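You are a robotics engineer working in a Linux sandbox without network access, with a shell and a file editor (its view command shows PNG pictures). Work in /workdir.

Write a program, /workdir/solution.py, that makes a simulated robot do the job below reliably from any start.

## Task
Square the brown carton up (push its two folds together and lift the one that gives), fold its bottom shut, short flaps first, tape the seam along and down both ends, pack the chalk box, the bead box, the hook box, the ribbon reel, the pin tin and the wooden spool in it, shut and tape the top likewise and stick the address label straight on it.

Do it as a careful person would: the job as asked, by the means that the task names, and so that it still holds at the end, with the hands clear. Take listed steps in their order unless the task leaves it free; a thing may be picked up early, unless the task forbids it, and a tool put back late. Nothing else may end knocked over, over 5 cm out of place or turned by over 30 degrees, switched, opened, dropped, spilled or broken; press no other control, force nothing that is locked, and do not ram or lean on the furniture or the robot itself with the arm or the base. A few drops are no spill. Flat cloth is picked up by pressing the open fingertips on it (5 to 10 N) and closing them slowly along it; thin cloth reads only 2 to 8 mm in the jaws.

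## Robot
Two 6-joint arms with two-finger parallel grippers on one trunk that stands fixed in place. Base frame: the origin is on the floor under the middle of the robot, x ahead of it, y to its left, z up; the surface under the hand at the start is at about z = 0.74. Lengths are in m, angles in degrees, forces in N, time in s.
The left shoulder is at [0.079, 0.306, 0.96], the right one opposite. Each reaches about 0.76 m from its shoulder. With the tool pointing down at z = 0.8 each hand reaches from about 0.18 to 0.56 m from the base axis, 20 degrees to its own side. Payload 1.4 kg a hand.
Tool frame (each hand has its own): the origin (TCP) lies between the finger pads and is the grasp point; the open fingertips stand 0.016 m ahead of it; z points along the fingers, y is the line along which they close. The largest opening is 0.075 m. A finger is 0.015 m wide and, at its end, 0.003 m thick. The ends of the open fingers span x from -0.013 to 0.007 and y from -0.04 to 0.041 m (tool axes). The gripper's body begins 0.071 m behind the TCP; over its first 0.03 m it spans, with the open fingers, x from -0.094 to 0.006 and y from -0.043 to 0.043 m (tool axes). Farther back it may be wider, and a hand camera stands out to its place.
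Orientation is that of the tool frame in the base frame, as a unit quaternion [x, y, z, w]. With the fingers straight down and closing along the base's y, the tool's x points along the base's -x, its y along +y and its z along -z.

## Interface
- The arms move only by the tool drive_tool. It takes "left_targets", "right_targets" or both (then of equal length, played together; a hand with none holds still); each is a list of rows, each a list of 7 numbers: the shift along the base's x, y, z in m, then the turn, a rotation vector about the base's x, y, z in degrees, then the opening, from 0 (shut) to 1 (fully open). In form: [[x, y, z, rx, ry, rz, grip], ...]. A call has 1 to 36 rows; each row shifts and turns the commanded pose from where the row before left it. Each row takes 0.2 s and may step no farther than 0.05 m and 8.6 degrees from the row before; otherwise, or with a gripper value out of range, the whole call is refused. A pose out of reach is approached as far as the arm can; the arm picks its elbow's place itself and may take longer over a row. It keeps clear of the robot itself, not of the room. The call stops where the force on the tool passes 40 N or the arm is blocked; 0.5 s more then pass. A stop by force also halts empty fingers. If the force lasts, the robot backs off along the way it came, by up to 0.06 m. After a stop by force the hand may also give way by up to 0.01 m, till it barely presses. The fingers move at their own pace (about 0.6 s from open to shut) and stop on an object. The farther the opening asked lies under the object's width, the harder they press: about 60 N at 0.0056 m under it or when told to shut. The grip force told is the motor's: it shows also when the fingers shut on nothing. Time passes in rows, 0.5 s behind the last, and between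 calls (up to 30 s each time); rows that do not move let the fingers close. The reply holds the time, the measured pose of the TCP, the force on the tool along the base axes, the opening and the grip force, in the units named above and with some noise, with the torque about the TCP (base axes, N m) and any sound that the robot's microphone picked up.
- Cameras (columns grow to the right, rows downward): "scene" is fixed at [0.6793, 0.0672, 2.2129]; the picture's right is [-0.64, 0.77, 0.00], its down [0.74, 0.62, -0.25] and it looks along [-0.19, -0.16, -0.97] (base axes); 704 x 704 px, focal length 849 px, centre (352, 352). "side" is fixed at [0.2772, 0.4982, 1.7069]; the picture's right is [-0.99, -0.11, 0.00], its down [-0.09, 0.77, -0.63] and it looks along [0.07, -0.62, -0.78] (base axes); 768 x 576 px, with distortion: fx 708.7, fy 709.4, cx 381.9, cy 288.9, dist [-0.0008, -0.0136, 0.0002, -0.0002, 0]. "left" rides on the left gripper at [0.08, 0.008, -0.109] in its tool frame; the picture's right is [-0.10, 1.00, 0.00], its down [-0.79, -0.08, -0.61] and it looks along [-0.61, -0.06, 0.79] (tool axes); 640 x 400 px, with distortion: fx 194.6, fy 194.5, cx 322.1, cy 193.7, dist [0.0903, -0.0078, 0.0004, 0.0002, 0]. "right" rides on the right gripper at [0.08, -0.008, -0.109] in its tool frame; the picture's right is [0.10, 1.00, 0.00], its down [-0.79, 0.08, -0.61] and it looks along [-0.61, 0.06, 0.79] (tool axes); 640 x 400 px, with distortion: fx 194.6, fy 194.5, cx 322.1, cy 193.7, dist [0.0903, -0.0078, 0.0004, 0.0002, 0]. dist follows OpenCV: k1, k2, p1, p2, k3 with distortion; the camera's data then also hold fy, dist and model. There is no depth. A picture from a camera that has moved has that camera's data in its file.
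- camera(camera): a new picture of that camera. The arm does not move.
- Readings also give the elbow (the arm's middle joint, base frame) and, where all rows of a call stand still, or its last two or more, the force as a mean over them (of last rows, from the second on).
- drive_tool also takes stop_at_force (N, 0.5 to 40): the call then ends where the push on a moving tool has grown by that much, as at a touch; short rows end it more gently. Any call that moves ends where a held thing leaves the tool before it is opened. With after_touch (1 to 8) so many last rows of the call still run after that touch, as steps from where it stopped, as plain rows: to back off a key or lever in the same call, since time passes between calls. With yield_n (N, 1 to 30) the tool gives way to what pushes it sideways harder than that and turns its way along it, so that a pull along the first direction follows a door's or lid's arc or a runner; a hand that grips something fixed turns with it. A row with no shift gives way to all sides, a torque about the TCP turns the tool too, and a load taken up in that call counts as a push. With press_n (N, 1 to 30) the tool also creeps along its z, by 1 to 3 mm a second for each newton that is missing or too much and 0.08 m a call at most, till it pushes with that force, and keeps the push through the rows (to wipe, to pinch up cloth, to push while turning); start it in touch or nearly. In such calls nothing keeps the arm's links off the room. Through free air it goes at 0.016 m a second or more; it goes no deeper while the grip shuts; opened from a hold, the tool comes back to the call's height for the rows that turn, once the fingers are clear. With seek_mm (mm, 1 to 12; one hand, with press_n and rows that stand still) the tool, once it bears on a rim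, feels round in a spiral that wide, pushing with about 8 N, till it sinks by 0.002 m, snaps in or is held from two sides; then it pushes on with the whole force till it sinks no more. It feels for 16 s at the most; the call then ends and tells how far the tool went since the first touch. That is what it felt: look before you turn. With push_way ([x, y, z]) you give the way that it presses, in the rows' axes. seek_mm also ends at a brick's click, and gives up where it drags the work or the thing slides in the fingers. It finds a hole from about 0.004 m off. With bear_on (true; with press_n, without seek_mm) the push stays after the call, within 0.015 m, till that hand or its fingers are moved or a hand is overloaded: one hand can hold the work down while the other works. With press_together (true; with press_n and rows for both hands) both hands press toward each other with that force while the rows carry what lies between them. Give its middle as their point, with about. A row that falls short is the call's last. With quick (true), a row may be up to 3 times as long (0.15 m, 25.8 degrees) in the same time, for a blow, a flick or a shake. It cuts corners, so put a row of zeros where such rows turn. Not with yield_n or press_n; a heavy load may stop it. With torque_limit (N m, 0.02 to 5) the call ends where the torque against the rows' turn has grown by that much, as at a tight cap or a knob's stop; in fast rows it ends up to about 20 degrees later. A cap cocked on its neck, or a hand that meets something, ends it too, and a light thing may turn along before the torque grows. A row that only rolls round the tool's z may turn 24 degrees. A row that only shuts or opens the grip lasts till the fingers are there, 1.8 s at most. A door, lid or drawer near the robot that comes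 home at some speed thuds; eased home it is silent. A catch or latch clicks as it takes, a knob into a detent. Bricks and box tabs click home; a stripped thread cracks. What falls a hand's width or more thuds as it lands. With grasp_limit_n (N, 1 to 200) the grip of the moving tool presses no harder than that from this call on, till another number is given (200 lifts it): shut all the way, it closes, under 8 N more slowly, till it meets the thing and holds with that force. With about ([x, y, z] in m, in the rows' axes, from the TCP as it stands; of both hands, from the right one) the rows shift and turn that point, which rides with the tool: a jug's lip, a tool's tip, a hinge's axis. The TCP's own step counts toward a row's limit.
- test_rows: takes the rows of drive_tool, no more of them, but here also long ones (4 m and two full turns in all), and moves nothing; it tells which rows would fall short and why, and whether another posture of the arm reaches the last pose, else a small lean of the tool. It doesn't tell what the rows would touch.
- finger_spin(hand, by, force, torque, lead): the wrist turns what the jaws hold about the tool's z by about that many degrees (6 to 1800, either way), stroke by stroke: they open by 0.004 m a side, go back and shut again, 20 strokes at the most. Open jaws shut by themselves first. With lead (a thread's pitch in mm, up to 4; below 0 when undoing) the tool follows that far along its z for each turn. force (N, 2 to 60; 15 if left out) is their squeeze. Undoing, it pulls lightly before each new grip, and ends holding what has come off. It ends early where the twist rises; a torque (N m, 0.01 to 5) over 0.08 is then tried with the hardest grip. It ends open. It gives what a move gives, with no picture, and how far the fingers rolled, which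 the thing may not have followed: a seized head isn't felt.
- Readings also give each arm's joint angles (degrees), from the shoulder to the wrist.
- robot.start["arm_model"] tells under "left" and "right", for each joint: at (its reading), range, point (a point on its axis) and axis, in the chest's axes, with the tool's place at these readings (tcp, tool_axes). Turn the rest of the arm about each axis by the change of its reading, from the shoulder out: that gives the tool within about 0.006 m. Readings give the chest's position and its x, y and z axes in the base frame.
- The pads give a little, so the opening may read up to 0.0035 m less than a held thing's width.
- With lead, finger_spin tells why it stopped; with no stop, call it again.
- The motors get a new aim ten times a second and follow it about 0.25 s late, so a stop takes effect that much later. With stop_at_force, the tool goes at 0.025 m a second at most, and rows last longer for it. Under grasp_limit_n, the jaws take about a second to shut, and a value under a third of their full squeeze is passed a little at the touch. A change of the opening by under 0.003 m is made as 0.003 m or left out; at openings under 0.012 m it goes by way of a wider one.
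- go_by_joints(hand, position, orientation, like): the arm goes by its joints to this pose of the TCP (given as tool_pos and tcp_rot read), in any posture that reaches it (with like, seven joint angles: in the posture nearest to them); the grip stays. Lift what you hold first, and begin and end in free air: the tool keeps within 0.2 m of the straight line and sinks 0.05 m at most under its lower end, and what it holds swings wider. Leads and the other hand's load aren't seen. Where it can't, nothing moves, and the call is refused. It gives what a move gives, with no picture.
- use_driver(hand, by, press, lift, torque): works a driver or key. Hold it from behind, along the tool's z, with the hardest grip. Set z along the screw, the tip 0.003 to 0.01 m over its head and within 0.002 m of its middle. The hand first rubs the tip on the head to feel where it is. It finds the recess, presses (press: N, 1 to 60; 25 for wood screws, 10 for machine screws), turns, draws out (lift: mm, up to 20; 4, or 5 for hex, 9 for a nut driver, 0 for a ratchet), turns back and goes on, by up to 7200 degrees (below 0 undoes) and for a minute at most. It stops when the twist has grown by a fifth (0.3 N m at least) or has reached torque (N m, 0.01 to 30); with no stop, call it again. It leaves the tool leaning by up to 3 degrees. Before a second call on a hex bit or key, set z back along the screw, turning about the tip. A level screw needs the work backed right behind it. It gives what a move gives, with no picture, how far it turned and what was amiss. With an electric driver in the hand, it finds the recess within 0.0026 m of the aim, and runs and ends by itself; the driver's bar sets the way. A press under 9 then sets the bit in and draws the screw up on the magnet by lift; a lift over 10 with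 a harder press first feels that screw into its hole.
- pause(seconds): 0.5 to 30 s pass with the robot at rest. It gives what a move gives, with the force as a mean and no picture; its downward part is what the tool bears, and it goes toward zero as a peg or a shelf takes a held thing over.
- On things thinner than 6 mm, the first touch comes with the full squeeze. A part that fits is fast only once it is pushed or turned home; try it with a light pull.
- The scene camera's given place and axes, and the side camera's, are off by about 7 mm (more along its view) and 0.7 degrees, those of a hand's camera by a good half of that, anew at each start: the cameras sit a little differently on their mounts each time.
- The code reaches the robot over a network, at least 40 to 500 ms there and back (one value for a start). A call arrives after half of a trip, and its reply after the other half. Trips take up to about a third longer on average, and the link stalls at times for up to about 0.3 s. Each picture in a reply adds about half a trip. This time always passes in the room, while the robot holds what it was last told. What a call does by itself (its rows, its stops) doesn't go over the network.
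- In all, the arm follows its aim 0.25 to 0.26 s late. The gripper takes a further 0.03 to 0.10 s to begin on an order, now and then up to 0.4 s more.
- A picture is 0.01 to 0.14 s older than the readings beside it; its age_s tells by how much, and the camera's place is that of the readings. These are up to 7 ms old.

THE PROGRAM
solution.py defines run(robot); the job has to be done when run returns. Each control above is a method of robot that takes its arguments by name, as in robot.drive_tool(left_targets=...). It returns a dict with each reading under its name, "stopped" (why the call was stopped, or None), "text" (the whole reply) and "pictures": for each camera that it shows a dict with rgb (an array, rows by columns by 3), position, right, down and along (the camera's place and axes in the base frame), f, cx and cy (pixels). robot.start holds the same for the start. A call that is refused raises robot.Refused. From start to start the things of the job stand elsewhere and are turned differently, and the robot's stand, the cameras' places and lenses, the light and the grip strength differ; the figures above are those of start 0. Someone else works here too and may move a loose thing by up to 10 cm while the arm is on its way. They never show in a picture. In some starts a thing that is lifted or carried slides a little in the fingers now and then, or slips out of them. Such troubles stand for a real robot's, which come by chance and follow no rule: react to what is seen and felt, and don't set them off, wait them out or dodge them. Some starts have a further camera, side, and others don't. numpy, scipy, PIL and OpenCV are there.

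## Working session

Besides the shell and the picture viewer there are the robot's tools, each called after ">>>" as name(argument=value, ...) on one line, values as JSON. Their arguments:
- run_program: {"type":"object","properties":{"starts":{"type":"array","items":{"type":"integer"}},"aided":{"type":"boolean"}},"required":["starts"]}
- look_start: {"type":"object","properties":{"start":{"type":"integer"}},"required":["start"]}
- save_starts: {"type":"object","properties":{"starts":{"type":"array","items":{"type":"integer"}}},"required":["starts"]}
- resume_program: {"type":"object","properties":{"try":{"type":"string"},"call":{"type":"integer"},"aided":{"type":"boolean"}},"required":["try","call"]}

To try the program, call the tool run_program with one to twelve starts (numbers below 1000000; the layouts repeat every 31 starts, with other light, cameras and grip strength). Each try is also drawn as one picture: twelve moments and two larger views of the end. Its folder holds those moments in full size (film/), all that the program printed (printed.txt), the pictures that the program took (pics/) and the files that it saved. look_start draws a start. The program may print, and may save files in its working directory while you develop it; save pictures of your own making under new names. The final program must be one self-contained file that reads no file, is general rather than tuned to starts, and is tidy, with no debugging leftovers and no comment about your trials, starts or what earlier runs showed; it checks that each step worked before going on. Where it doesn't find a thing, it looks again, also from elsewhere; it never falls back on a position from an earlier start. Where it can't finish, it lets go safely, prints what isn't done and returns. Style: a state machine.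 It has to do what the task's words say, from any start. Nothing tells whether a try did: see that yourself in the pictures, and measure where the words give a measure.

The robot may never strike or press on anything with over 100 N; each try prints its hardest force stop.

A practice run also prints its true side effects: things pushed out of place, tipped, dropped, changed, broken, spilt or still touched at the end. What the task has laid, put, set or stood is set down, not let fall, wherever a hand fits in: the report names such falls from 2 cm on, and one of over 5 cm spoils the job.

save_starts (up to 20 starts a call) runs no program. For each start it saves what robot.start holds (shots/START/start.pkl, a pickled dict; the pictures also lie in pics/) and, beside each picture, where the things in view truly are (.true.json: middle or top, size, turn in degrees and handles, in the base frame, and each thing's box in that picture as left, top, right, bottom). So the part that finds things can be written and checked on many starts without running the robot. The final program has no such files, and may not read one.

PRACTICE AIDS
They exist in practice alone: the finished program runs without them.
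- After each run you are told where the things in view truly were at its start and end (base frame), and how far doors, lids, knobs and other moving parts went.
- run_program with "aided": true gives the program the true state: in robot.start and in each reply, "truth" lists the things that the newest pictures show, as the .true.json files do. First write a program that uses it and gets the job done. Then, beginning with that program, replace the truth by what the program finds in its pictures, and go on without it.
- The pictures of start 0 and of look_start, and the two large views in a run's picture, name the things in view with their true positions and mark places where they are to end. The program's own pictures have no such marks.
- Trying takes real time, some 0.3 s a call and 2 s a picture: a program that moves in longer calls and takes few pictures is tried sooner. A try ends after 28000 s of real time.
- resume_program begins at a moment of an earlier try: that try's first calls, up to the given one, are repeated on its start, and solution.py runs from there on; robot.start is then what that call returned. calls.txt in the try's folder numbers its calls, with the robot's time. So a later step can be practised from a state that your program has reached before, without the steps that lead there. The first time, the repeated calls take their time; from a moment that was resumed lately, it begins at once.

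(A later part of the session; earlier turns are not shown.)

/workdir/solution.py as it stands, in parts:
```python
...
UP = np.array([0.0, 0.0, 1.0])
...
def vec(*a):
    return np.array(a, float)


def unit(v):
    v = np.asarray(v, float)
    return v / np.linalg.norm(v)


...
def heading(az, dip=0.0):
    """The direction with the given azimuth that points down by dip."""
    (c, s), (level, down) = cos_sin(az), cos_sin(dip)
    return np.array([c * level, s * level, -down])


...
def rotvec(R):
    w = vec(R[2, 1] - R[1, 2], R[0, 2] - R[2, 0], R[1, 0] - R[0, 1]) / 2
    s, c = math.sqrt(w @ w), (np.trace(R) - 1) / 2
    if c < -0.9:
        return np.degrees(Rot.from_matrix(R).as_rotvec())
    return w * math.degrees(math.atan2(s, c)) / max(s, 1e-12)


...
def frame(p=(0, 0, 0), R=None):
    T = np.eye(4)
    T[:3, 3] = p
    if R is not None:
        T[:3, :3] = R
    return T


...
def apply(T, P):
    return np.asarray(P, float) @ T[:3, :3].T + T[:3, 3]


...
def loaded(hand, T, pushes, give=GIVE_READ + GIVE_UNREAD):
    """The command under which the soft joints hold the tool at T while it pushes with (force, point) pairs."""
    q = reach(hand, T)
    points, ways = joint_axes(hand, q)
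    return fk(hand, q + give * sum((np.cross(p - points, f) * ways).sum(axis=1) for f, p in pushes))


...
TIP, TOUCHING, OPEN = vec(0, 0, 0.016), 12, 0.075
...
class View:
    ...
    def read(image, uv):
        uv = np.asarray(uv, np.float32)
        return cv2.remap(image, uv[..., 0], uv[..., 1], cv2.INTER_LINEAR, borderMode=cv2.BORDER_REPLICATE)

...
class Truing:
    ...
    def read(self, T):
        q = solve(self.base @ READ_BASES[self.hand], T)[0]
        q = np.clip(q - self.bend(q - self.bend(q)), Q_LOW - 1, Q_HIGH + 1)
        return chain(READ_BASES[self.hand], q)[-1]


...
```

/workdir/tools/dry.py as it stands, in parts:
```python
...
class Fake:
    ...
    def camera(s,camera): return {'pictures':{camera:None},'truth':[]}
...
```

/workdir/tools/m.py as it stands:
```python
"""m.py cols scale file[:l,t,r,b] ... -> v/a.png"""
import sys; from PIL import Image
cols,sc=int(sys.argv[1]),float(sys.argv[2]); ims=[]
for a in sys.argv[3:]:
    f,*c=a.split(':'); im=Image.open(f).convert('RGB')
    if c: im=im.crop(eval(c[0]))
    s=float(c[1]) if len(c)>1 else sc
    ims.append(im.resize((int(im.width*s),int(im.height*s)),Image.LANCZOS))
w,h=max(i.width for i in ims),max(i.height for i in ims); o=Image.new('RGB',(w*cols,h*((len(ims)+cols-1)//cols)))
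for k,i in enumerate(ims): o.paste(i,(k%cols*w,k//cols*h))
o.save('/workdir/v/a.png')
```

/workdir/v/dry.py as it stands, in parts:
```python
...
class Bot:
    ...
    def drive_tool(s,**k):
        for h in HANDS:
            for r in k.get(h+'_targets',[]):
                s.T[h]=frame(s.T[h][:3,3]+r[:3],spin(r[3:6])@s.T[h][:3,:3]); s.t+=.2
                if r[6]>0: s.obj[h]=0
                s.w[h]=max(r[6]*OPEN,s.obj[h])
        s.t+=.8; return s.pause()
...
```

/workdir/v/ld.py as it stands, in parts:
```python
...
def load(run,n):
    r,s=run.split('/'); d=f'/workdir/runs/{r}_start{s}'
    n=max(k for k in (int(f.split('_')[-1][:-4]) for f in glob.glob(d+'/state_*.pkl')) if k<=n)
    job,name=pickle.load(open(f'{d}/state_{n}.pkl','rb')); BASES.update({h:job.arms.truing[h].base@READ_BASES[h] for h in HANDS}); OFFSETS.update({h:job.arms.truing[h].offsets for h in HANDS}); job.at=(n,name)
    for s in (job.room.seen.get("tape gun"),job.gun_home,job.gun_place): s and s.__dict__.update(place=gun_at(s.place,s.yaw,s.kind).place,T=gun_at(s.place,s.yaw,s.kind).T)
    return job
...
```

View /workdir/v/a.png

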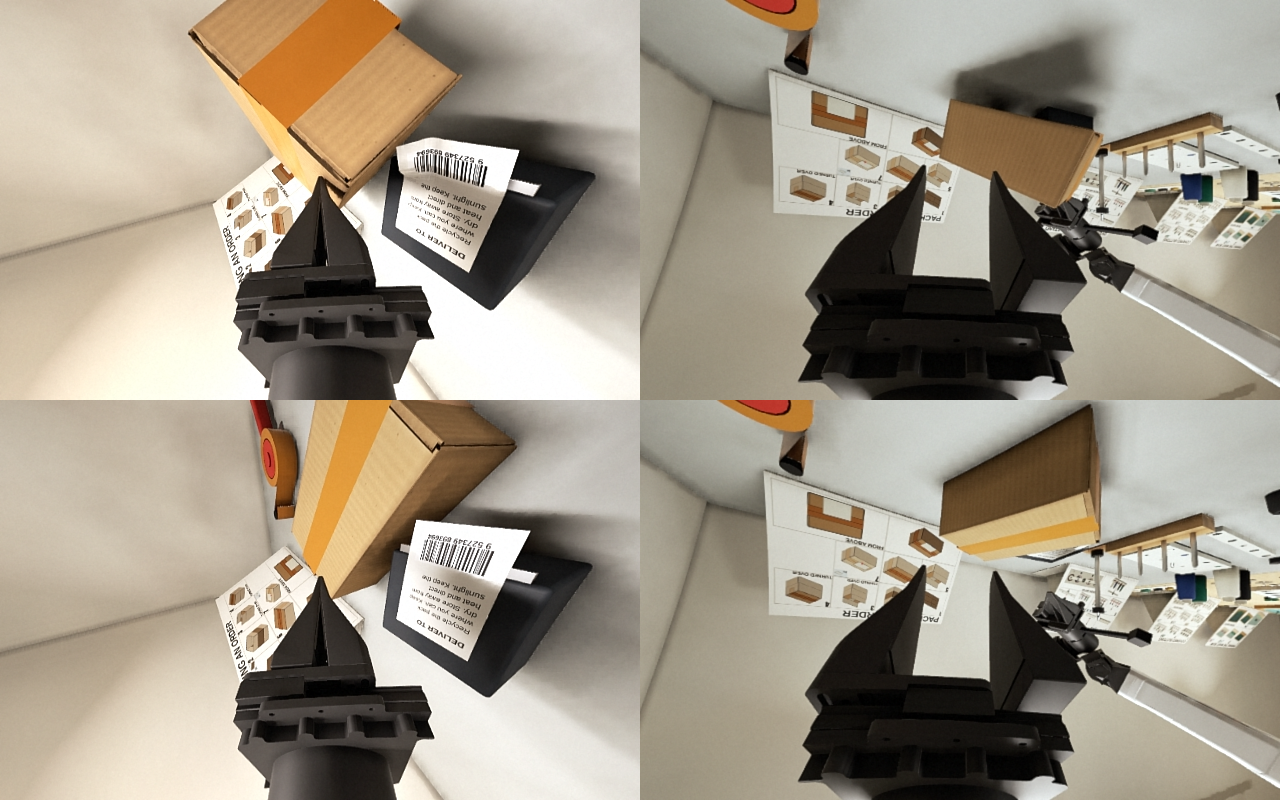

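```bash
cd /workdir && sed -n '/^PALM_SIDE/,/^def sealing_margins/p' src/plan.py; cat src/carton.py | sed -n 1,30p; python3 - <<'EOF'
import json,numpy as np
for n in ('769_left','809_left','818_left'):
    c=json.load(open('/workdir/runs/114_start151/pics/%s.json'%n)); print(n,np.round(c['position'],3),np.round(c['along'],2))
EOF
sed -n '774,788p' runs/114_start151/calls.txt | tr '\n' ';'; ls runs/114_start151 runs/114_start151/film
```

```text
PALM_SIDE = vec(-0.044, 0.043, -0.075)


def paddle_pose(C, option):
    swing, dip = option
    return frame(C.top - 0.05 * C.e, pointing(C.yaw + swing, dip, -90)) @ frame(-PALM_SIDE)


def steady_pose(C, option):
    swing, dip, roll = option
    return tipped(C.top - 0.075 * C.e + 0.058 * C.f, pointing(C.yaw + swing, dip, roll))


def plan_holder(C, blocks, pose, options, gun_places):
    """How the left hand holds the carton down while the gun works at some places."""
    guns = [working_gun(C, *place) @ WORK_HOLD for place in gun_places]
    load, around = gun_load(WORK_HOLD)[:-2], blocks + [C.solid()]

    def margins(option):
        T = shifted(pose(C, option), 0.02 * UP)
        yield comfort({'left': T}, 0, around)
        for gun in guns:
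            yield comfort({'left': T, 'right': gun}, 0, blocks, load)

    return best(options, margins)


def plan_paddle(C, blocks):
    return plan_holder(C, blocks, paddle_pose, variants((0, -8, 8), (10, 14)), [(0.16, -0.06, 88), (0.06, 0.014, 88)])


def plan_steady(C, blocks):
    return plan_holder(C, blocks, steady_pose, variants((-48, -38, -58), (18, 26), (-30, -50, -10)),
                       [(-0.13, -0.055, 38), (-0.15, -0.055, 55), (-0.135, 0.012, 40), (-0.1, 0.014, 46), (-0.04, 0.014, 60)])


# ---------------------------------------------------------------- poses for packing

FLOOR = TABLE + 0.008

# A slot is a place along and across the carton, from its middle, and a height over its floor.
SLOTS = {'chalk box': (0.057, 0.033, 0), 'bead box': (-0.003, 0.031, 0), 'hook box': (-0.063, 0.032, 0),
         'ribbon reel': (-0.05, -0.023, 0), 'pin tin': (0.049, -0.023, 0), 'wooden spool': (0.001, -0.023, 0)}
TIPPING = 77


def column(slot):
    """Whether a slot is in the left end of the carton (-1), its middle (0) or its right end (1)."""
    return round(slot[0] / 0.05)


def girth(kind, yaw=0):
    """How wide an item is between jaws that are turned by a yaw from its own."""
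    return SIZES[kind][int(abs(wrap(yaw, 180)) < 45)]


def gape(kind, yaw):
    """How far the jaws open to take an item that they are turned against by a yaw."""
    c, s = cos_sin(abs(wrap(yaw, 90)) if STENCILS[kind].period else 0)
    return (girth(kind, yaw) + 0.018 * s) / c + 0.018


def on_item(kind, place, yaw, lean, offset=0.0, tilt=0.0, middle=0.0):
    """The hand on an item on the table. It leans away from its camera's side, and its grip is off the middle the same way.

    It holds the item near its top, or at the height of its middle if that is given."""
    R, height = rz(yaw) @ rx(tilt) @ pointing(0, 90 + lean), SIZES[kind][2]
    if middle:
        return backed(frame(vec(*place[:2], TABLE + middle), R), 0.011)
    lowest = min((R @ (x, y, TIP[2]))[2] for x in (-0.008, 0.008) for y in (-0.032, 0.032))
    return frame(vec(*place[:2], TABLE + max(0.003 - lowest, min(height - 0.014, height / 2 + 0.007))) + offset * heading(yaw), R)


def in_slot(C, name, slot, flip, lean, offset, tilt):
    """The hand that sets an item on its near or far edge in a slot."""
    place = vec(*C.middle[:2], FLOOR) + slot @ np.array([C.e, C.g, UP])
    edge = place - math.copysign(girth(name) / 2, tilt) * C.f
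    return about(edge, turn(C.e, tilt)) @ shifted(on_item(name, place, C.yaw + flip, lean, offset), (place[2] - TABLE) * UP)


def plan_slot(C, name, slot):
    """How the hand sets an item in a slot. Its camera and the motor on its wrist must not catch on the flaps; the rest may graze them."""
    walls = [Block(shifted(b.T, 0.02 * b.T[:3, 2]), b.half + (0, 0, 0.02)) for b in C.blocks()]
    shape, boxy = hand_balls(girth(name) + 0.008), name in BOXES and column(slot)

    def margins(option):
        T = in_slot(C, name, *option)
        yield spare('right', ik('right', T))
        balls = arm_balls('right', solve(BASES['right'], T)[0], shape)
        gaps = 1000 * (distances(balls[:, :3], walls) - balls[:, 3])
        least = np.append(gaps[len(shape) - 1:len(shape) + 2], gaps.min() + 8)
        yield 0.9 * least.min() + 0.1 * np.minimum(least, 8).mean()
        for up in (0, 0.19):
            yield comfort({'right': shifted(T, up * UP)}) + 4

    flips = [180 * (column(slot) > 0)] if column(slot) else [0, 180]
    leans, tilts = round(420 * abs(slot[0])) + np.arange(-4, 13, 2), round(390 * slot[1]) + np.arange(4, 16, 1.5)
    return best(variants([slot], flips, leans, (0, 0.005, 0.01) if boxy else [0], tilts), margins)


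def past_flaps(C, T, shape):
    """The shift with which a hand on its way down to T gets its load and its palm past the edges of the flaps."""
    balls = shape[shape[:, 2] > -0.1]
    P = (apply(T, balls[:, :3]) - C.middle) @ C.T[:3, :2]
    low, high = (P - balls[:, 3:]).min(axis=0), (P + balls[:, 3:]).max(axis=0)
    play = np.maximum(vec(LENGTH, WIDTH) - (high - low) - 0.05, 0) / 2
    return C.T[:3, :2] @ (np.clip((low + high) / 2, -play, play) - (low + high) / 2)


def slot_blocks(name, slot):
    return item_blocks(name, slot, 0, slot[2])


def headroom(along):
    """How high an item may reach there without keeping a short flap from being creased."""
    return float(np.clip(0.092 - math.sqrt(max(FLAP ** 2 - (LENGTH / 2 - abs(along)) ** 2, 0)), 0.029, 0.085))


def free_slots(name, contents):
    """The slots that an item can go into, the best first. The contents are blocks round the middle of the carton."""
    packed = [block for blocks in contents.values() for block in blocks]
    reserved = [slot_blocks(n, SLOTS[n]) for n in ITEMS if n not in (name, *contents)]

    def height(P, gap):
        return max([2 * b.half[2] for b in packed if distances(P, [b]).min() < gap], default=0.0)

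    def footprint(slot):
        return np.vstack([apply(b.T, SHELL[SHELL[:, 2] == 0] * b.half * share) * (1, 1, 0) + (TABLE + 0.01) * UP
                          for b in slot_blocks(name, slot) for share in (0, 0.5, 1)])

    def level(slot, gap):
        fingers = vec(*slot[:2], TABLE + 0.01) + np.outer((1, -1), (0, girth(name) / 2, 0))
        return max(height(footprint(slot), gap), height(fingers, gap + 0.007))

    if not level(SLOTS[name], -0.0045):
        return [SLOTS[name]]
    slots = []
    for x, y in itertools.product(np.arange(-5, 6) * 0.01, np.arange(-5, 6) * 0.007):
        P, middle, up = footprint((x, y, 0)), vec(x, y, TABLE + 0.01), level((x, y, 0), 0.002)
        if up + ITEMS[name][2] <= headroom(np.abs(P[:, 0]).max()):
            cost = math.dist((x, y), SLOTS[name][:2]) + 0.03 * sum(distances(P, blocks).min() < 0 for blocks in reserved)
            slots.append((cost + 6 * up + 0.3 * (height(middle[None], -0.009) < up), (x, y, up)))
    return [slot for _, slot in sorted(slots)[:15]]


def grip_margins(hand, T, opening, blocks):
    return (comfort({hand: pose}, width, blocks) for pose, width in ((T, opening), (over_item(T), opening), (T, opening - 0.022)))


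def over_item(T):
    return shifted(backed(T, 0.03), 0.05 * UP)


def plan_grip(hand, seen, quarter, slant, blocks):
    """The best take of an item with a given hand and slant; quarter is that of the jaws on a box.

    A take is the hand, its yaw against the item's and its slant."""
    if STENCILS[seen.kind].period:
        yaws = quarter + vec(0, 180)
    else:
        yaws = azimuth(seen.place - arm_base(hand)) - seen.yaw + vec(*sorted(range(-105, 106, 15), key=abs))
    return best([(hand, yaw, slant) for yaw in yaws], lambda take: grip_margins(hand, taking(seen, take), gape(seen.kind, quarter), blocks))


def taking(seen, take):
    return on_item(seen.kind, seen.place, seen.yaw + take[1], *take[2])


def plan_take(seen, blocks):
    """The plainest take of an item by either hand."""
    def margins(take):
        hand, yaw, slant = take
        opening = gape(seen.kind, yaw)
        cost = 0.15 * abs(slant[2]) + 300 * (opening - gape(seen.kind, 0))
        yield 3000 * (OPEN + 0.006 - opening)
        for margin in grip_margins(hand, taking(seen, take), opening, blocks):
            yield min(margin, 12 + 0.1 * margin - cost)

    most = min(28, 600 * SIZES[seen.kind][2])
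    options = variants(HANDS, (0, 180, 90, -90), (0, 15, -15, 28, -28, 45), (0, -15, 15, -30, 30, -42, -50), (0, 0.5, -0.5, 1, -1))
    options = [(hand, quarter + askew, (lean, 0, share * most, 0)) for hand, quarter, askew, lean, share in options]
    for step in (7, 5, 3, 2):
        hand, yaw, (lean, _, tilt, _) = best(options, margins, 12)[1]
        options = [(hand, yaw + a, (lean + b, 0, np.clip(tilt + c, -most, most), 0)) for a, b, c in variants(*[(0, step, -step)] * 3)]
    return best(options, margins, 12)


def plan_tipping(seen, blocks):
    """A take of an item on its side or end from which the hand can swing over to lay it flat."""
    quarter, slants = 90 * seen.kind.endswith('side'), [(lean, 0, 0, SIZES[seen.kind][2] / 2) for lean in (36, -42, 30)]
    return max((plan_grip(hand, seen, quarter, slant, blocks) for hand in HANDS for slant in slants), key=lambda plan: plan[0])


def tipped_flat(name, take):
    """What the take of a tipped item has become once it lies flat."""
    hand, yaw, (lean, *_) = take
    return hand, yaw, (lean - math.copysign(TIPPING, lean), 0, 0, ITEMS[name][2] / 2 + 0.006)


def plan_put(kind, take, wanted, room, blocks):
    """Where the hand that has taken an item puts it, if possible so that it lies as wanted, and the hand's pose there."""
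    hand, yaw, (lean, offset, tilt, middle) = take
    quarter, slant = yaw - wrap(yaw, 90), (lean, offset, tilt / 2, middle)

    def margins(spot):
        yield 1000 * (min(distances(spot.place[None], blocks)[0], room.inland(spot.place) - 0.01) - STENCILS[kind].radius - 0.002)
        yield max(wanted(spot)[0] - 4, 2) if wanted else 20
        yield plan_grip(hand, spot, quarter, slant, blocks)[0]

    spots = places(0.37, 0.04, range(0, 180, 20) if STENCILS[kind].period else [0])
    margin, spot = best((Sighting(kind, vec(*p, TABLE + 0.01), turned) for p, turned in spots), margins, 12)
    return margin, (spot, taking(spot, plan_grip(hand, spot, quarter, slant, blocks)[1]))


def plan_packing(C, name, contents, blocks):
    """How an item goes into the carton, and a function that plans the right hand's take of it where it is seen."""
    slot = best(free_slots(name, contents) or [SLOTS[name]], lambda slot: [plan_slot(C, name, slot)[0]], 2)[1]
    way_in = plan_slot(C, name, slot)[1]
    return way_in, lambda seen: plan_grip('right', seen, 0, (*way_in[2:4], 0, 0), blocks)


def packing_margins(C, blocks):
    yield 14 - abs(azimuth(C.middle - arm_base('right')) - azimuth(C.f))
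    for k in 'LR':
        yield plan_squeeze(C, k, blocks)[0] + 5
    yield plan_slot(C, 'pin tin', SLOTS['pin tin'])[0] + 6
    yield from short_flap_margins(C, blocks)


# ---------------------------------------------------------------- poses for the label; its x runs away from the held end

def on_feeder(seen):
    return frame(seen.place, rz(seen.yaw + 90))


def label_place(C):
    return frame(C.top - 0.031 * C.f, rz(C.yaw))


def label_hold(swing, dip, side):
    return frame(vec(-0.048, 0, 0.006) - 0.006 * heading(swing), axes(heading(swing, dip), side * UP))


def between_pads(L, hold):
    """The frame in which the held end of the label lies flat between the pads; L is the level one."""
    return L @ about(vec(LABEL_HELD, 0, 0), turn(cross(UP, hold[:3, 2]), -math.degrees(math.asin(hold[2, 2]))))


def over_label(T):
    return shifted(backed(T, 0.04), 0.07 * UP)


def plan_label(seen, C, blocks):
    around = blocks + [C.solid()]

    def margins(option):
        take, lay = (L @ label_hold(*option) for L in (on_feeder(seen), label_place(C)))
        for T in (take, backed(take, 0.035), over_label(take), shifted(take, 0.12 * UP), shifted(lay, 0.04 * UP - 0.07 * C.e)):
            yield comfort({'left': T}, 0.035, around)
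        yield comfort({'left': shifted(lay, 0.005 * UP)}, 0, around) + 5

    return best(variants((0, -12, 12, -24, 24, -36, 36), (17, 24, 30), (1, -1)), margins, 8)


def dab(L, R, spot, up=0.0, force=0.0):
    point = apply(L, (*spot, up))
    return loaded('right', tipped(point, R), [(-force * UP, point)])


def plan_dab(C, left, blocks):
    """How the right hand points while it presses the label on, with the left one at a pose or away."""
    def margins(R):
        for x in (0.06, -0.05 if left is None else 0.02):
            poses = {'right': tipped(apply(label_place(C), (x, 0, 0)), R)} | ({} if left is None else {'left': shifted(left, 0.012 * UP)})
            yield comfort(poses, 0, blocks + [C.solid()])

    return best((pointing(C.yaw + swing, dip) for swing, dip in variants((95, 110, 80), (62, 70, 54))), margins)


# ---------------------------------------------------------------- places for the carton

def places(x, y, yaws):
    """Places round a preferred one, the nearest first."""
    steps = np.arange(-7, 8) * 0.02
    grid = sorted(itertools.product(steps, steps, range(len(yaws))), key=lambda p: math.hypot(p[0], p[1], 0.025 * p[2]))
    return [((x + dx, y + dy), yaws[i]) for dx, dy, i in grid]


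def best_spot(spots, margins, enough):
    """The best of the spots or, if none is good enough, of those close round that one."""
    (x, y), yaw = best(spots, margins, enough)[1]
    steps = variants(*[(0, 0.007, -0.007, 0.014, -0.014)] * 2, (0, 3, -3))
    return best([((x + dx, y + dy), yaw + turned) for dx, dy, turned in steps], margins, enough)


def best_place(spots, sealed, margins, room, blocks, enough=11.0):
    def all_margins(spot):
        C = upright(*spot, sealed)
        yield free_room(C, room, blocks)
        yield from margins(C, blocks)

    margin, spot = best_spot(spots, all_margins, enough)
    return margin, upright(*spot, sealed)


def short_flap_margins(C, blocks):
    for hand in HANDS:
        yield max(spare(hand, ik(hand, pressing(C, hand, (swing, 55, 0), PRESS)[0])) for swing in (0, 30))
    yield plan_press(C, blocks)[0]
    for k in 'LR':
        yield plan_squeeze(C, k, blocks)[0] + 5
        yield plan_bend(C, k, BEND[k], blocks)[0]


def swinging_margins(C, blocks, start, end):
    C = C.but(**SHUT)
    yield 1000 * min(distances(c.points(), blocks).min() for c in (swung(C, 30), swung(C, 60), turned_over(C))) - 10
    yield plan_raising(turned_over(C), end, blocks)[0] + 4
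    yield plan_swing(C, blocks)[0]
    yield max(plan_carry(start, C, blocks)[0] + 6, 2)


def clear_of_gun(C, seen, room):
    """Where a standing carton that hems the gun in can be shifted to, if anywhere."""
    def margins(goal, blocks):
        yield (gun_gap(seen, [goal.solid()]) - now - 20) / 5
        yield 14 - 40 * math.dist(goal.middle[:2], FOLDING_SPOTS[0][0])
        yield 3 * (gun_gap(seen, [C.but(blend(C.T, goal.T, 0.3)).solid()]) - now)
        yield plan_carry(goal, goal, blocks)[0] + 5

    now = gun_gap(seen, [C.solid()])
    if C.w[2] > 0.5 and now < 50:
        margin, goal = best_place(places(*C.middle[:2], C.yaw + vec(0, -12, 12)), C.sealed, margins, room, room.blocks(), 8)
        return goal if margin > 1 else None


def lying_place(C, end, room, blocks):
    """Where a lying carton can be shifted to, so that it can be stood up from there."""
    def moved(place, yaw):
        return C.but(shifted(about(C.middle, rz(yaw - C.yaw)) @ C.T, vec(*place, C.middle[2]) - C.middle))

    def margins(c):
        yield free_room(c, room, blocks)
        yield plan_raising(c, end, blocks)[0] + 4
        yield plan_carry(C, c, blocks)[0] + 8

    return best((moved(*spot) for spot in places(0.45, -0.2, (-76, -86))), margins, 10)


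def taping_margins(C, blocks):
    for place in ((0.16, -0.06, 88), (-0.13, -0.055, 38)):
        yield comfort({'right': working_gun(C, *place) @ WORK_HOLD}, 0.02, blocks, gun_load(WORK_HOLD)[:-1])
    yield comfort({'left': paddle_pose(C, (0, 10))}, 0, blocks)
    yield plan_paddle(C, blocks)[0]
    yield plan_steady(C, blocks)[0]


def sealing_margins(C, blocks):
from body import *


# ---------------------------------------------------------------- the carton's shape

LENGTH, WIDTH, BOARD, FLAP, SLOT = 0.22, 0.15, 0.0035, 0.075, 0.003
END = LENGTH / 2 + BOARD
SIDES = 'LRNF'
SHUT = dict.fromkeys(SIDES, 90.0)
RIM = {'L': 0.0475, 'R': 0.0475, 'N': 0.051, 'F': 0.051}
SPAN = {'L': WIDTH / 2, 'R': WIDTH / 2, 'N': LENGTH / 2, 'F': LENGTH / 2}
SHELL = np.array([(x, y, z) for x in np.linspace(-1, 1, 9) for y in np.linspace(-1, 1, 7) for z in (0, 0.15, 0.4, 1)
                  if max(abs(x), abs(y)) == 1])


class Carton:
    """Pose and shape of the carton.

    Its frame sits in the middle of the near long wall: x runs along that wall to the right, y across
    to the far wall and z toward the end that is worked on. The sides are Left, Right, Near and Far.
    A flap's angle is 0 in line with its wall and 90 when shut. Sealed: the other end is shut."""

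    def __init__(self, T, skew, flaps=None, sealed=False):
        self.T, self.skew, self.sealed = T, skew, sealed
        self.flaps = dict.fromkeys(SIDES, 0.0) | (flaps or {})
        self.e, self.f, self.w = T[:3, :3].T
        self.g = T[:3, :3] @ heading(skew)
        self.middle = T[:3, 3] + WIDTH / 2 * self.g
        self.yaw = azimuth(self.e)
        self.top = self.middle + (RIM['N'] + BOARD) * self.w
769_left [ 0.302 -0.324  0.891] [ 0.94 -0.33 -0.1 ]
809_left [ 0.384 -0.015  0.982] [ 0.6  -0.68 -0.42]
818_left [ 0.388 -0.009  0.987] [ 0.6  -0.68 -0.41]
774 1356.4 s drive_tool;775 1362.0 s drive_tool;776 1362.2 s camera;777 1362.6 s camera;778 1362.8 s camera;779 1366.4 s drive_tool;780 1367.8 s drive_tool;781 1369.8 s drive_tool;782 1374.5 s drive_tool;783 1379.1 s drive_tool;784 1381.2 s drive_tool;785 1381.3 s camera;786 1381.6 s camera;787 1381.8 s camera;788 1385.2 s camera;runs/114_start151:
calls.txt
film
film.png
pics
printed.txt
solution.py

runs/114_start151/film:
00_0s.png
01_311s.png
02_499s.png
03_714s.png
04_896s.png
05_1097s.png
06_1154s.png
07_1220s.png
08_1347s.png
09_1402s.png
10_1460s.png
11_1563s.png
```

```bash
cd /workdir && python3 -c "
from PIL import Image
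print(Image.open('runs/114_start151/film/08_1347s.png').size)"; python3 tools/m.py 2 1.0 runs/114_start151/film/08_1347s.png; cp v/a.png v/b.png; python3 tools/m.py 3 3.0 runs/114_start151/pics/809_left.png:250,120,410,260 runs/114_start151/pics/810_right.png:340,130,500,270 runs/114_start151/pics/808_scene.png:230,260,390,400
```

```text
(640, 400)
```

View /workdir/v/b.png

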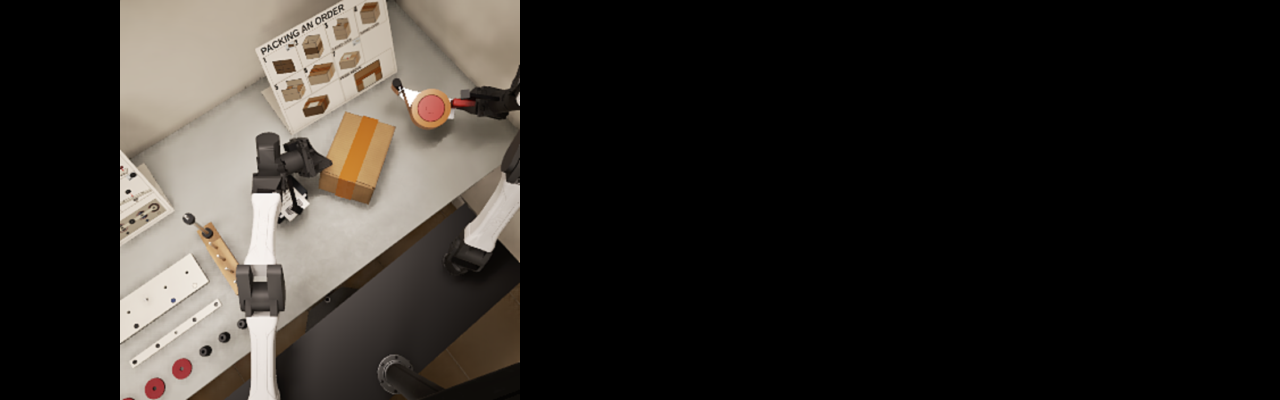

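View /workdir/v/a.png

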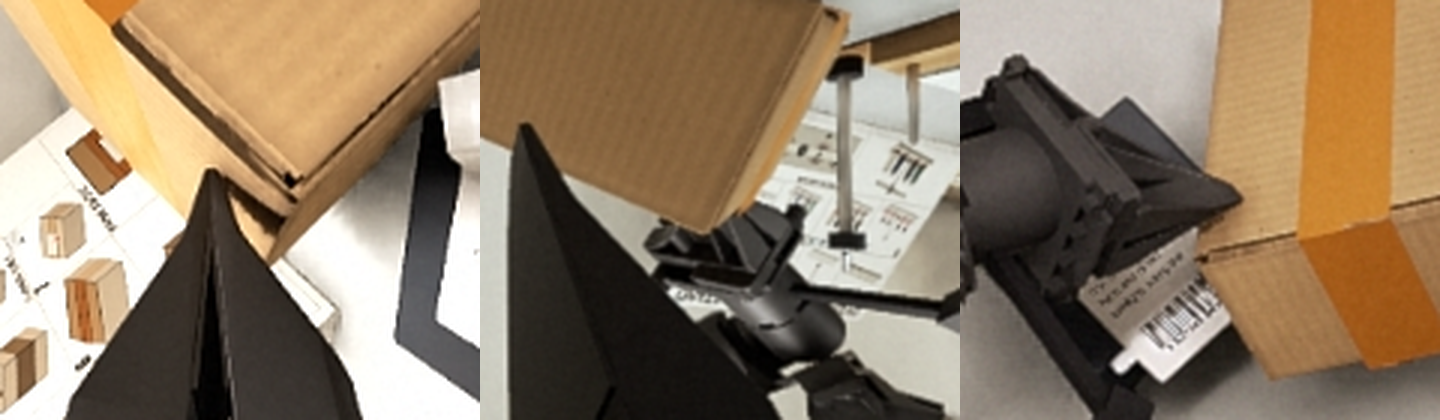

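```bash
cd /workdir && python3 tools/build.py /workdir/solution.py && cp solution.py bak/solution117.py && cat > v/x151.py <<'EOF'
import sys; sys.path.insert(0,'/workdir/src')
from job import *
np.set_printoptions(precision=3,suppress=True,linewidth=200)
def run(robot):
    def tell(r,tag,pic=False):
        t={x['name']:x for x in robot.camera(camera='left' if pic else 'scene')['truth']}; c=t['brown carton']; e=heading(c['yaw']); f=heading(c['yaw']+90)
        top=vec(*c['centre'])-0.0765*f+0.052*UP
        T=frame(r['left_tool_pos'],Rot.from_quat(r['left_tcp_rot']).as_matrix()); R=np.column_stack([e,f,UP])
        print(tag,'tip',np.round((apply(T,TIP)-top)@R*1000),'z',T[:3,2]@R,'y',T[:3,1]@R,'C',c['centre'],c['yaw'],c.get('tilt'),'F',r['left_force'],r['left_grip_width'],r['left_grasp_force'],[l for l in r['text'].split('\n') if l.startswith('heard')])
        return T
    T=tell(robot.start,'start',True); robot.camera(camera='right')
    def move(d,tag,g=0,n=2,pic=False): tell(robot.drive_tool(left_targets=[[*map(float,d/n),0,0,0,g]]*n+[[0]*6+[g]]),tag,pic)
    for i in range(6): move(0.02*UP,'up',pic=i in (2,5))
    robot.camera(camera='right')
    move(0*UP,'open',0.3,pic=True)
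EOF
cp v/x151.py solution.py
```

```text
/workdir/solution.py 3393 lines; longest 161
```

>>> resume_program(try="114_start151", call=766, aided=true)

```text
start 151: the program ran to its end; ended at 1347 s after 17 calls; force stops 0; side effects: np gun is still touched; picture: runs/117_start151/film.png
truly, at the start (base frame, m): brown carton middle [0.375, -0.284, 0.742], turned -80.0 degrees; chalk box middle [0.374, -0.006, 0.752], turned -87.0 degrees; brown carton inside top [0.331, -0.292, 0.818], turned -80.0 degrees; bead box middle [0.617, -0.08, 0.757], turned 79.0 degrees; hook box middle [0.275, -0.058, 0.75], turned -86.0 degrees; ribbon reel middle [0.357, 0.083, 0.754], turned 62.0 degrees; pin tin middle [0.604, 0.063, 0.753], turned 79.0 degrees; wooden spool middle [0.474, 0.105, 0.76], turned -60.0 degrees; address label middle [0.486, -0.062, 0.815], turned -85.0 degrees; cone holder middle [0.293, 0.362, 0.757], turned -92.0 degrees; cone holder middle [0.291, 0.302, 0.757], turned -92.0 degrees; brown carton left bottom flap middle [0.285, -0.265, 0.748], turned to 0.0 degrees (shut 90.0, open 0.0); brown carton left wall middle [0.368, -0.25, 0.748], turned to 2.0 degrees (shut 90.0, open 0.0); felt pad middle [0.296, 0.438, 0.744], turned -92.0 degrees; brown carton front bottom flap middle [0.287, -0.3, 0.742], turned to 0.0 degrees (shut 90.0, open 0.0); thread guide bar middle [0.382, 0.399, 0.746], turned -92.0 degrees
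truly, at the end (base frame, m): brown carton middle [0.508, -0.222, 0.792], turned -54.0 degrees; chalk box middle [0.514, -0.294, 0.759], turned -61.0 degrees; brown carton inside top [0.446, -0.267, 0.748], turned -54.0 degrees; bead box middle [0.481, -0.242, 0.76], turned -57.0 degrees; hook box middle [0.443, -0.195, 0.757], turned 136.0 degrees; ribbon reel middle [0.405, -0.241, 0.761], turned -150.0 degrees; pin tin middle [0.458, -0.324, 0.76], turned 26.0 degrees; wooden spool middle [0.429, -0.285, 0.764], turned -93.0 degrees; address label middle [0.486, -0.062, 0.815], turned -85.0 degrees; red tape gun middle [0.452, -0.295, 1.076], turned -58.0 degrees; brown carton front top flap middle [0.477, -0.244, 0.843], turned to 90.3 degrees (shut 90.0, open 0.0); brown carton left top flap middle [0.404, -0.208, 0.839], turned to 90.0 degrees (shut 90.0, open 0.0); brown carton back top flap middle [0.417, -0.292, 0.843], turned to 90.2 degrees (shut 90.0, open 0.0); brown carton left wall middle [0.381, -0.177, 0.792], turned to 88.7 degrees (shut 90.0, open 0.0); brown carton right top flap middle [0.49, -0.328, 0.839], turned to 90.0 degrees (shut 90.0, open 0.0); brown carton left bottom flap middle [0.404, -0.208, 0.745], turned to 89.7 degrees (shut 90.0, open 0.0)
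truly, parts that move: brown carton left bottom flap turns from 90 (shut) to 0 (open) degrees: 0 at the start, -0.8 to 164 on the way, 89.7 at the end; brown carton left wall turns from 90 (shut) to 0 (open) degrees: 2 at the start, 2 to 90.9 on the way, 88.7 at the end; brown carton front bottom flap turns from 90 (shut) to 0 (open) degrees: 0 at the start, -5.1 to 90.3 on the way, 90 at the end; brown carton left top flap turns from 90 (shut) to 0 (open) degrees: 0 at the start, -0.9 to 146.5 on the way, 90 at the end; brown carton front top flap turns from 90 (shut) to 0 (open) degrees: 0 at the start, -0.4 to 90.3 on the way, 90.3 at the end; brown carton back wall turns from 90 (shut) to 0 (open) degrees: 178 at the start, 89.1 to 178 on the way, 91.3 at the end; brown carton back bottom flap turns from 90 (shut) to 0 (open) degrees: 0 at the start, -10.2 to 90.3 on the way, 90 at the end; brown carton back top flap turns from 90 (shut) to 0 (open) degrees: 0 at the start, -1.2 to 90.3 on the way, 90.2 at the end
start tip [-66.  40.   8.] z [ 0.777 -0.56  -0.287] y [ 0.192  0.645 -0.74 ] C [0.529, -0.271, 0.792] -59.0 90 F [0.2, 1.2, 20.2] 0.0 45.9 []
up tip [-66.  44.  11.] z [ 0.785 -0.524 -0.33 ] y [ 0.145  0.673 -0.725] C [0.529, -0.271, 0.792] -59.0 90 F [-0.9, -2.3, 10.7] 0.0 45.9 []
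up tip [-65.  45.  14.] z [ 0.77  -0.52  -0.371] y [ 0.107  0.677 -0.728] C [0.527, -0.264, 0.792] -58.0 90 F [3.3, -5.7, 7.8] 0.0 45.7 []
up tip [-64.  44.  16.] z [ 0.741 -0.522 -0.423] y [ 0.061  0.679 -0.732] C [0.524, -0.254, 0.792] -57.0 90 F [2.7, -4.7, 1.4] 0.0 46.2 []
up tip [-62.  45.  18.] z [ 0.716 -0.521 -0.465] y [ 0.028  0.687 -0.726] C [0.522, -0.246, 0.796] -56.0 90 F [-2.7, 1.8, -1.1] 0.0 45.9 []
up tip [-56.  44.  27.] z [ 0.719 -0.516 -0.466] y [ 0.028  0.69  -0.723] C [0.521, -0.24, 0.807] -56.0 90 F [2.0, -2.2, -2.5] 0.0 45.8 []
up tip [-34.  47.  66.] z [ 0.702 -0.539 -0.465] y [ 0.056  0.693 -0.719] C [0.508, -0.222, 0.792] -54.0 90 F [-1.5, 1.5, 0.0] 0.0 45.4 []
open tip [-34.  46.  67.] z [ 0.702 -0.542 -0.462] y [ 0.06   0.691 -0.72 ] C [0.508, -0.222, 0.792] -54.0 90 F [-0.7, 1.4, -0.7] 0.0221 0.2 []
```

```bash
cd /workdir && ls runs/117_start151/pics | grep png | tr '\n' ' '; P=runs/117_start151/pics; L=($(ls $P/*_left.png | tail -4)); S=($(ls $P/*_scene.png | tail -4)); python3 tools/m.py 4 3.2 ${L[0]}:260,125,380,235 ${L[1]}:260,125,380,235 ${L[2]}:260,125,380,235 ${S[0]}:300,190,420,300
```

```text
826_left.png 827_right.png 829_scene.png 831_scene.png 833_left.png 835_scene.png 837_scene.png 839_left.png 840_right.png 842_left.png 
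```

View /workdir/v/a.png

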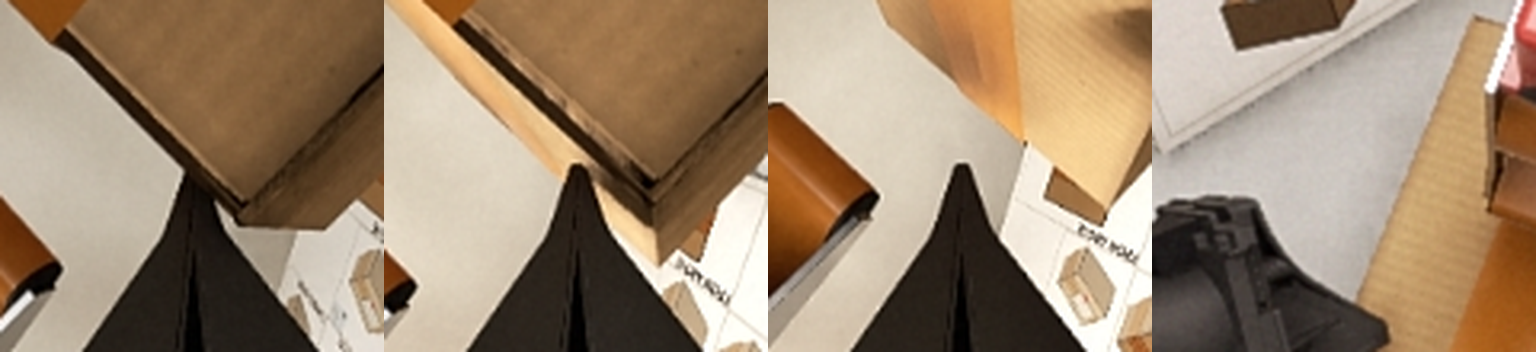

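```bash
cd /workdir && python3 - <<'EOF'
s=open('v/x151.py').read()
s=s[:s.index("    for i in range(6)")]+'''    back=-unit(T[:3,2]*(1,1,0))
    move(0.02*UP,'up'); move(0.015*UP,'up')
    move(0*UP,'open',0.2)
    for i in range(4): move(0.015*UP,'up',0.2)
'''
s=s.replace("'z',T[:3,2]@R,'y',T[:3,1]@R,","")
open('v/x151.py','w').write(s)
EOF
cp v/x151.py solution.py
```

```text
(no output)
```

>>> resume_program(try="114_start151", call=766, aided=true)

```text
start 151: the program ran to its end; ended at 1347 s after 16 calls; force stops 0; side effects: np carton front top is still touched; np gun is still touched; picture: runs/118_start151/film.png
truly, at the start (base frame, m): brown carton middle [0.375, -0.284, 0.742], turned -80.0 degrees; chalk box middle [0.374, -0.006, 0.752], turned -87.0 degrees; brown carton inside top [0.331, -0.292, 0.818], turned -80.0 degrees; bead box middle [0.617, -0.08, 0.757], turned 79.0 degrees; hook box middle [0.275, -0.058, 0.75], turned -86.0 degrees; ribbon reel middle [0.357, 0.083, 0.754], turned 62.0 degrees; pin tin middle [0.604, 0.063, 0.753], turned 79.0 degrees; wooden spool middle [0.474, 0.105, 0.76], turned -60.0 degrees; address label middle [0.486, -0.062, 0.815], turned -85.0 degrees; cone holder middle [0.293, 0.362, 0.757], turned -92.0 degrees; cone holder middle [0.291, 0.302, 0.757], turned -92.0 degrees; brown carton left bottom flap middle [0.285, -0.265, 0.748], turned to 0.0 degrees (shut 90.0, open 0.0); brown carton left wall middle [0.368, -0.25, 0.748], turned to 2.0 degrees (shut 90.0, open 0.0); felt pad middle [0.296, 0.438, 0.744], turned -92.0 degrees; brown carton front bottom flap middle [0.287, -0.3, 0.742], turned to 0.0 degrees (shut 90.0, open 0.0); thread guide bar middle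 [0.382, 0.399, 0.746], turned -92.0 degrees
truly, at the end (base frame, m): brown carton middle [0.527, -0.24, 0.802], turned -56.0 degrees; address label middle [0.486, -0.062, 0.815], turned -85.0 degrees; brown carton left top flap middle [0.426, -0.227, 0.855], turned to 90.0 degrees (shut 90.0, open 0.0); red tape gun middle [0.452, -0.295, 1.076], turned -58.0 degrees; brown carton front top flap middle [0.497, -0.266, 0.852], turned to 90.3 degrees (shut 90.0, open 0.0); brown carton left wall middle [0.402, -0.192, 0.812], turned to 88.7 degrees (shut 90.0, open 0.0); brown carton left bottom flap middle [0.421, -0.22, 0.762], turned to 89.7 degrees (shut 90.0, open 0.0); brown carton back top flap middle [0.435, -0.311, 0.852], turned to 90.2 degrees (shut 90.0, open 0.0); brown carton front bottom flap middle [0.492, -0.258, 0.752], turned to 90.0 degrees (shut 90.0, open 0.0); label feeder middle [0.512, -0.059, 0.777], turned -85.0 degrees; brown carton right top flap middle [0.506, -0.349, 0.842], turned to 90.0 degrees (shut 90.0, open 0.0); brown carton back wall middle [0.401, -0.329, 0.802], turned to 91.3 degrees (shut 90.0, open 0.0); brown carton right wall middle [0.525, -0.377, 0.792], turned to 88.7 degrees (shut 90.0, open 0.0); leaflet middle [0.746, -0.427, 0.873], turned -94.0 degrees; spool rod middle [0.464, 0.181, 0.794], turned -92.0 degrees; spool rod middle [0.506, 0.179, 0.794], turned -92.0 degrees
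truly, parts that move: brown carton left bottom flap turns from 90 (shut) to 0 (open) degrees: 0 at the start, 0 to 89.7 on the way, 89.7 at the end; brown carton left wall turns from 90 (shut) to 0 (open) degrees: 2 at the start, 2 to 88.7 on the way, 88.7 at the end; brown carton front bottom flap turns from 90 (shut) to 0 (open) degrees: 0 at the start, 0 to 90 on the way, 90 at the end; brown carton left top flap turns from 90 (shut) to 0 (open) degrees: 90 at the start, 90 to 90 on the way, 90 at the end; brown carton front top flap turns from 90 (shut) to 0 (open) degrees: 90.3 at the start, 90.3 to 90.3 on the way, 90.3 at the end; brown carton back top flap turns from 90 (shut) to 0 (open) degrees: 90.3 at the start, 90.2 to 90.3 on the way, 90.2 at the end; brown carton right top flap turns from 90 (shut) to 0 (open) degrees: 90 at the start, 90 to 90 on the way, 90 at the end; brown carton back wall turns from 90 (shut) to 0 (open) degrees: 91.3 at the start, 91.3 to 91.3 on the way, 91.3 at the end
start tip [-66.  40.   8.] C [0.529, -0.271, 0.792] -59.0 90 F [0.2, 1.2, 20.2] 0.0 45.9 []
up tip [-66.  44.  11.] C [0.529, -0.271, 0.792] -59.0 90 F [-0.3, -2.4, 12.0] 0.0 45.6 []
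up tip [-65.  45.  13.] C [0.528, -0.266, 0.792] -58.0 90 F [0.5, -3.7, 8.3] 0.0 46.0 []
open tip [-66.  41.  18.] C [0.527, -0.267, 0.792] -59.0 90 F [-1.1, -2.3, 10.7] 0.0142 0.1 []
up tip [-66.  40.  20.] C [0.528, -0.261, 0.792] -58.0 90 F [0.0, -1.9, 5.6] 0.0146 0.0 []
up tip [-65.  40.  22.] C [0.528, -0.254, 0.792] -57.0 90 F [2.7, -4.1, 1.5] 0.0147 0.1 []
up tip [-63.  39.  23.] C [0.527, -0.245, 0.793] -57.0 90 F [-1.5, 0.5, -2.5] 0.015 0.5 []
up tip [-58.  39.  30.] C [0.527, -0.24, 0.802] -56.0 90 F [-1.7, 0.2, -2.6] 0.015 0.9 []
```

```bash
cd /workdir && python3 - <<'EOF'
s=open('v/x151.py').read()
s=s[:s.index("    back=")]+'''    back=-unit(T[:3,2]*(1,1,0))
    S=loaded('left',T,[(-16*UP,apply(T,TIP))]); d=(T-S)[:3,3]; rv=rotvec(T[:3,:3]@S[:3,:3].T); print(d,rv)
    tell(robot.drive_tool(left_targets=[[*map(float,d/6),*map(float,rv/6),0]]*6+[[0]*7]),'unload',True)
    move(0.012*UP,'up')
    for i in range(3): move(0.012*back,'back')
    for i in range(3): move(0.015*UP,'up',pic=i==2)
'''
open('v/x151.py','w').write(s)
EOF
cp v/x151.py solution.py; grep -h "^ *hold" runs/113_*/trace.txt | awk 'NR%2==0' | head -22; sed -n '/^def hand_balls/,/^def /p' src/body.py | head -24;  sed -n '/^def tipped(/,/^def /p' src/*.py | head
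```

```text
    hold [-0.0015 -0.0006  0.0045] [-1.3  3.7 20.8]
    hold [-0.0018 -0.0005  0.0001] [ 0.4 -0.3 18.8]
    hold [-0.0064  0.0005  0.0021] [-1.2  1.4 20.1]
    hold [-0.0026  0.0022  0.0003] [ 0.3  3.3 19.8]
    hold [-0.0033  0.0022  0.0024] [ 0.7  0.7 20.6]
    hold [-0.0008  0.0015 -0.0002] [ 0.8  1.9 20.3]
    hold [-0.0055 -0.0046  0.0015] [-0.4  2.2 21.8]
    hold [-0.0061 -0.0028 -0.0013] [ 1.1  2.1 22. ]
    hold [-0.0056 -0.0022  0.0019] [-1.3  2.  20.1]
    hold [-0.0017  0.0011  0.0007] [-0.6 -0.1 17.4]
    hold [-0.0019 -0.0025  0.0018] [-0.4  2.2 20.5]
    hold [-0.0029 -0.0027  0.0014] [-0.9  1.4 19.3]
    hold [-0.0015 -0.0024  0.0012] [-1.5  2.2 21.7]
    hold [-0.0017  0.002   0.0001] [-1.6  2.5 19.9]
    hold [-0.0012 -0.0057  0.0032] [-1.4  1.  20.2]
    hold [ 0.002  -0.0065  0.0017] [ 0.6  1.6 20. ]
    hold [-0.0051 -0.0046  0.0035] [-2.2  2.4 19.8]
    hold [ 0.0015 -0.0041  0.0007] [ 1.2  1.2 19.4]
    hold [ 0.001  -0.0022  0.0022] [ 0.7  0.9 19.2]
    hold [ 0.0041  0.0004 -0.0007] [ 0.2  1.1 17.1]
    hold [-0.0012 -0.0023 -0.0046] [-6.   9.1 25.4]
    hold [-0.0041 -0.0003 -0.0074] [-6.1  8.6 26.6]
def hand_balls(opening):
    """Balls (x, y, z, radius) that fill the hand; the first TOUCHING of them are the fingers."""
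    return np.vstack([FINGERS + np.sign(FINGERS) * (0, opening / 2, 0, 0), PALM])


def arm_balls(hand, q, shape):
def tipped(p, R):
    """The tool pose that has the fingertips at p."""
    return frame(p - R @ TIP, R)


def hand_balls(opening):
def tipped(p,R): return frame(np.asarray(p)-R@TIP,R)

def walls(b):
```

>>> resume_program(try="114_start151", call=766, aided=true)

```text
start 151: the program ran to its end; ended at 1349 s after 18 calls; force stops 0; side effects: np gun is still touched; picture: runs/119_start151/film.png
truly, at the start (base frame, m): brown carton middle [0.375, -0.284, 0.742], turned -80.0 degrees; chalk box middle [0.374, -0.006, 0.752], turned -87.0 degrees; brown carton inside top [0.331, -0.292, 0.818], turned -80.0 degrees; bead box middle [0.617, -0.08, 0.757], turned 79.0 degrees; hook box middle [0.275, -0.058, 0.75], turned -86.0 degrees; ribbon reel middle [0.357, 0.083, 0.754], turned 62.0 degrees; pin tin middle [0.604, 0.063, 0.753], turned 79.0 degrees; wooden spool middle [0.474, 0.105, 0.76], turned -60.0 degrees; address label middle [0.486, -0.062, 0.815], turned -85.0 degrees; cone holder middle [0.293, 0.362, 0.757], turned -92.0 degrees; cone holder middle [0.291, 0.302, 0.757], turned -92.0 degrees; brown carton left bottom flap middle [0.285, -0.265, 0.748], turned to 0.0 degrees (shut 90.0, open 0.0); brown carton left wall middle [0.368, -0.25, 0.748], turned to 2.0 degrees (shut 90.0, open 0.0); felt pad middle [0.296, 0.438, 0.744], turned -92.0 degrees; brown carton front bottom flap middle [0.287, -0.3, 0.742], turned to 0.0 degrees (shut 90.0, open 0.0); thread guide bar middle [0.382, 0.399, 0.746], turned -92.0 degrees
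truly, at the end (base frame, m): brown carton middle [0.527, -0.225, 0.792], turned -59.0 degrees; chalk box middle [0.527, -0.298, 0.759], turned -66.0 degrees; address label middle [0.486, -0.062, 0.815], turned -85.0 degrees; red tape gun middle [0.452, -0.295, 1.076], turned -58.0 degrees; brown carton left top flap middle [0.425, -0.203, 0.839], turned to 90.0 degrees (shut 90.0, open 0.0); brown carton front top flap middle [0.495, -0.245, 0.843], turned to 90.3 degrees (shut 90.0, open 0.0); brown carton left wall middle [0.404, -0.171, 0.792], turned to 88.7 degrees (shut 90.0, open 0.0); brown carton back top flap middle [0.43, -0.288, 0.843], turned to 90.2 degrees (shut 90.0, open 0.0); brown carton right top flap middle [0.5, -0.33, 0.839], turned to 90.0 degrees (shut 90.0, open 0.0); label feeder middle [0.512, -0.059, 0.777], turned -85.0 degrees; brown carton back wall middle [0.398, -0.307, 0.792], turned to 91.3 degrees (shut 90.0, open 0.0); brown carton right wall middle [0.52, -0.362, 0.792], turned to 88.7 degrees (shut 90.0, open 0.0); thread mast middle [0.562, 0.177, 0.85], turned -92.0 degrees; spool rod middle [0.506, 0.179, 0.794], turned -92.0 degrees; spool rod middle [0.464, 0.181, 0.794], turned -92.0 degrees; leaflet middle [0.746, -0.427, 0.873], turned -94.0 degrees
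truly, parts that move: brown carton left bottom flap turns from 90 (shut) to 0 (open) degrees: 0 at the start, 0 to 89.7 on the way, 89.7 at the end; brown carton left wall turns from 90 (shut) to 0 (open) degrees: 2 at the start, 2 to 88.7 on the way, 88.7 at the end; brown carton front bottom flap turns from 90 (shut) to 0 (open) degrees: 0 at the start, 0 to 90 on the way, 90 at the end; brown carton left top flap turns from 90 (shut) to 0 (open) degrees: 90 at the start, 90 to 90 on the way, 90 at the end; brown carton front top flap turns from 90 (shut) to 0 (open) degrees: 90.3 at the start, 90.3 to 90.3 on the way, 90.3 at the end; brown carton back top flap turns from 90 (shut) to 0 (open) degrees: 90.3 at the start, 90.2 to 90.3 on the way, 90.2 at the end; brown carton right top flap turns from 90 (shut) to 0 (open) degrees: 90 at the start, 90 to 90 on the way, 90 at the end; brown carton back wall turns from 90 (shut) to 0 (open) degrees: 91.3 at the start, 91.3 to 91.3 on the way, 91.3 at the end
start tip [-66.  40.   8.] C [0.529, -0.271, 0.792] -59.0 90 F [0.2, 1.2, 20.2] 0.0 45.9 []
[ 0.009 -0.021  0.067] [-10.692  -5.663  -3.773]
unload tip [-64.  42.  18.] C [0.531, -0.273, 0.792] -60.0 90 F [-2.9, 3.0, -0.4] 0.0 45.7 []
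up tip [-63.  43.  21.] C [0.531, -0.271, 0.795] -59.0 90 F [3.2, -3.3, -1.5] 0.0 45.7 []
back tip [-63.  44.  20.] C [0.531, -0.26, 0.794] -59.0 90 F [2.8, -3.8, -2.9] 0.0 46.1 []
back tip [-63.  45.  19.] C [0.533, -0.249, 0.794] -59.0 90 F [2.2, -2.5, -2.8] 0.0 45.4 []
back tip [-63.  45.  20.] C [0.533, -0.237, 0.795] -59.0 90 F [3.5, -2.9, -2.8] 0.0 46.0 []
up tip [-60.  45.  26.] C [0.533, -0.234, 0.803] -59.0 90 F [-0.1, 0.1, -3.5] 0.0 45.4 []
up tip [-48.  45.  58.] C [0.527, -0.225, 0.792] -59.0 90 F [-0.2, -0.3, -1.4] 0.0 45.5 []
up tip [-47.  45.  76.] C [0.527, -0.225, 0.792] -59.0 90 F [-1.3, -0.8, -0.6] 0.0 45.1 []
```

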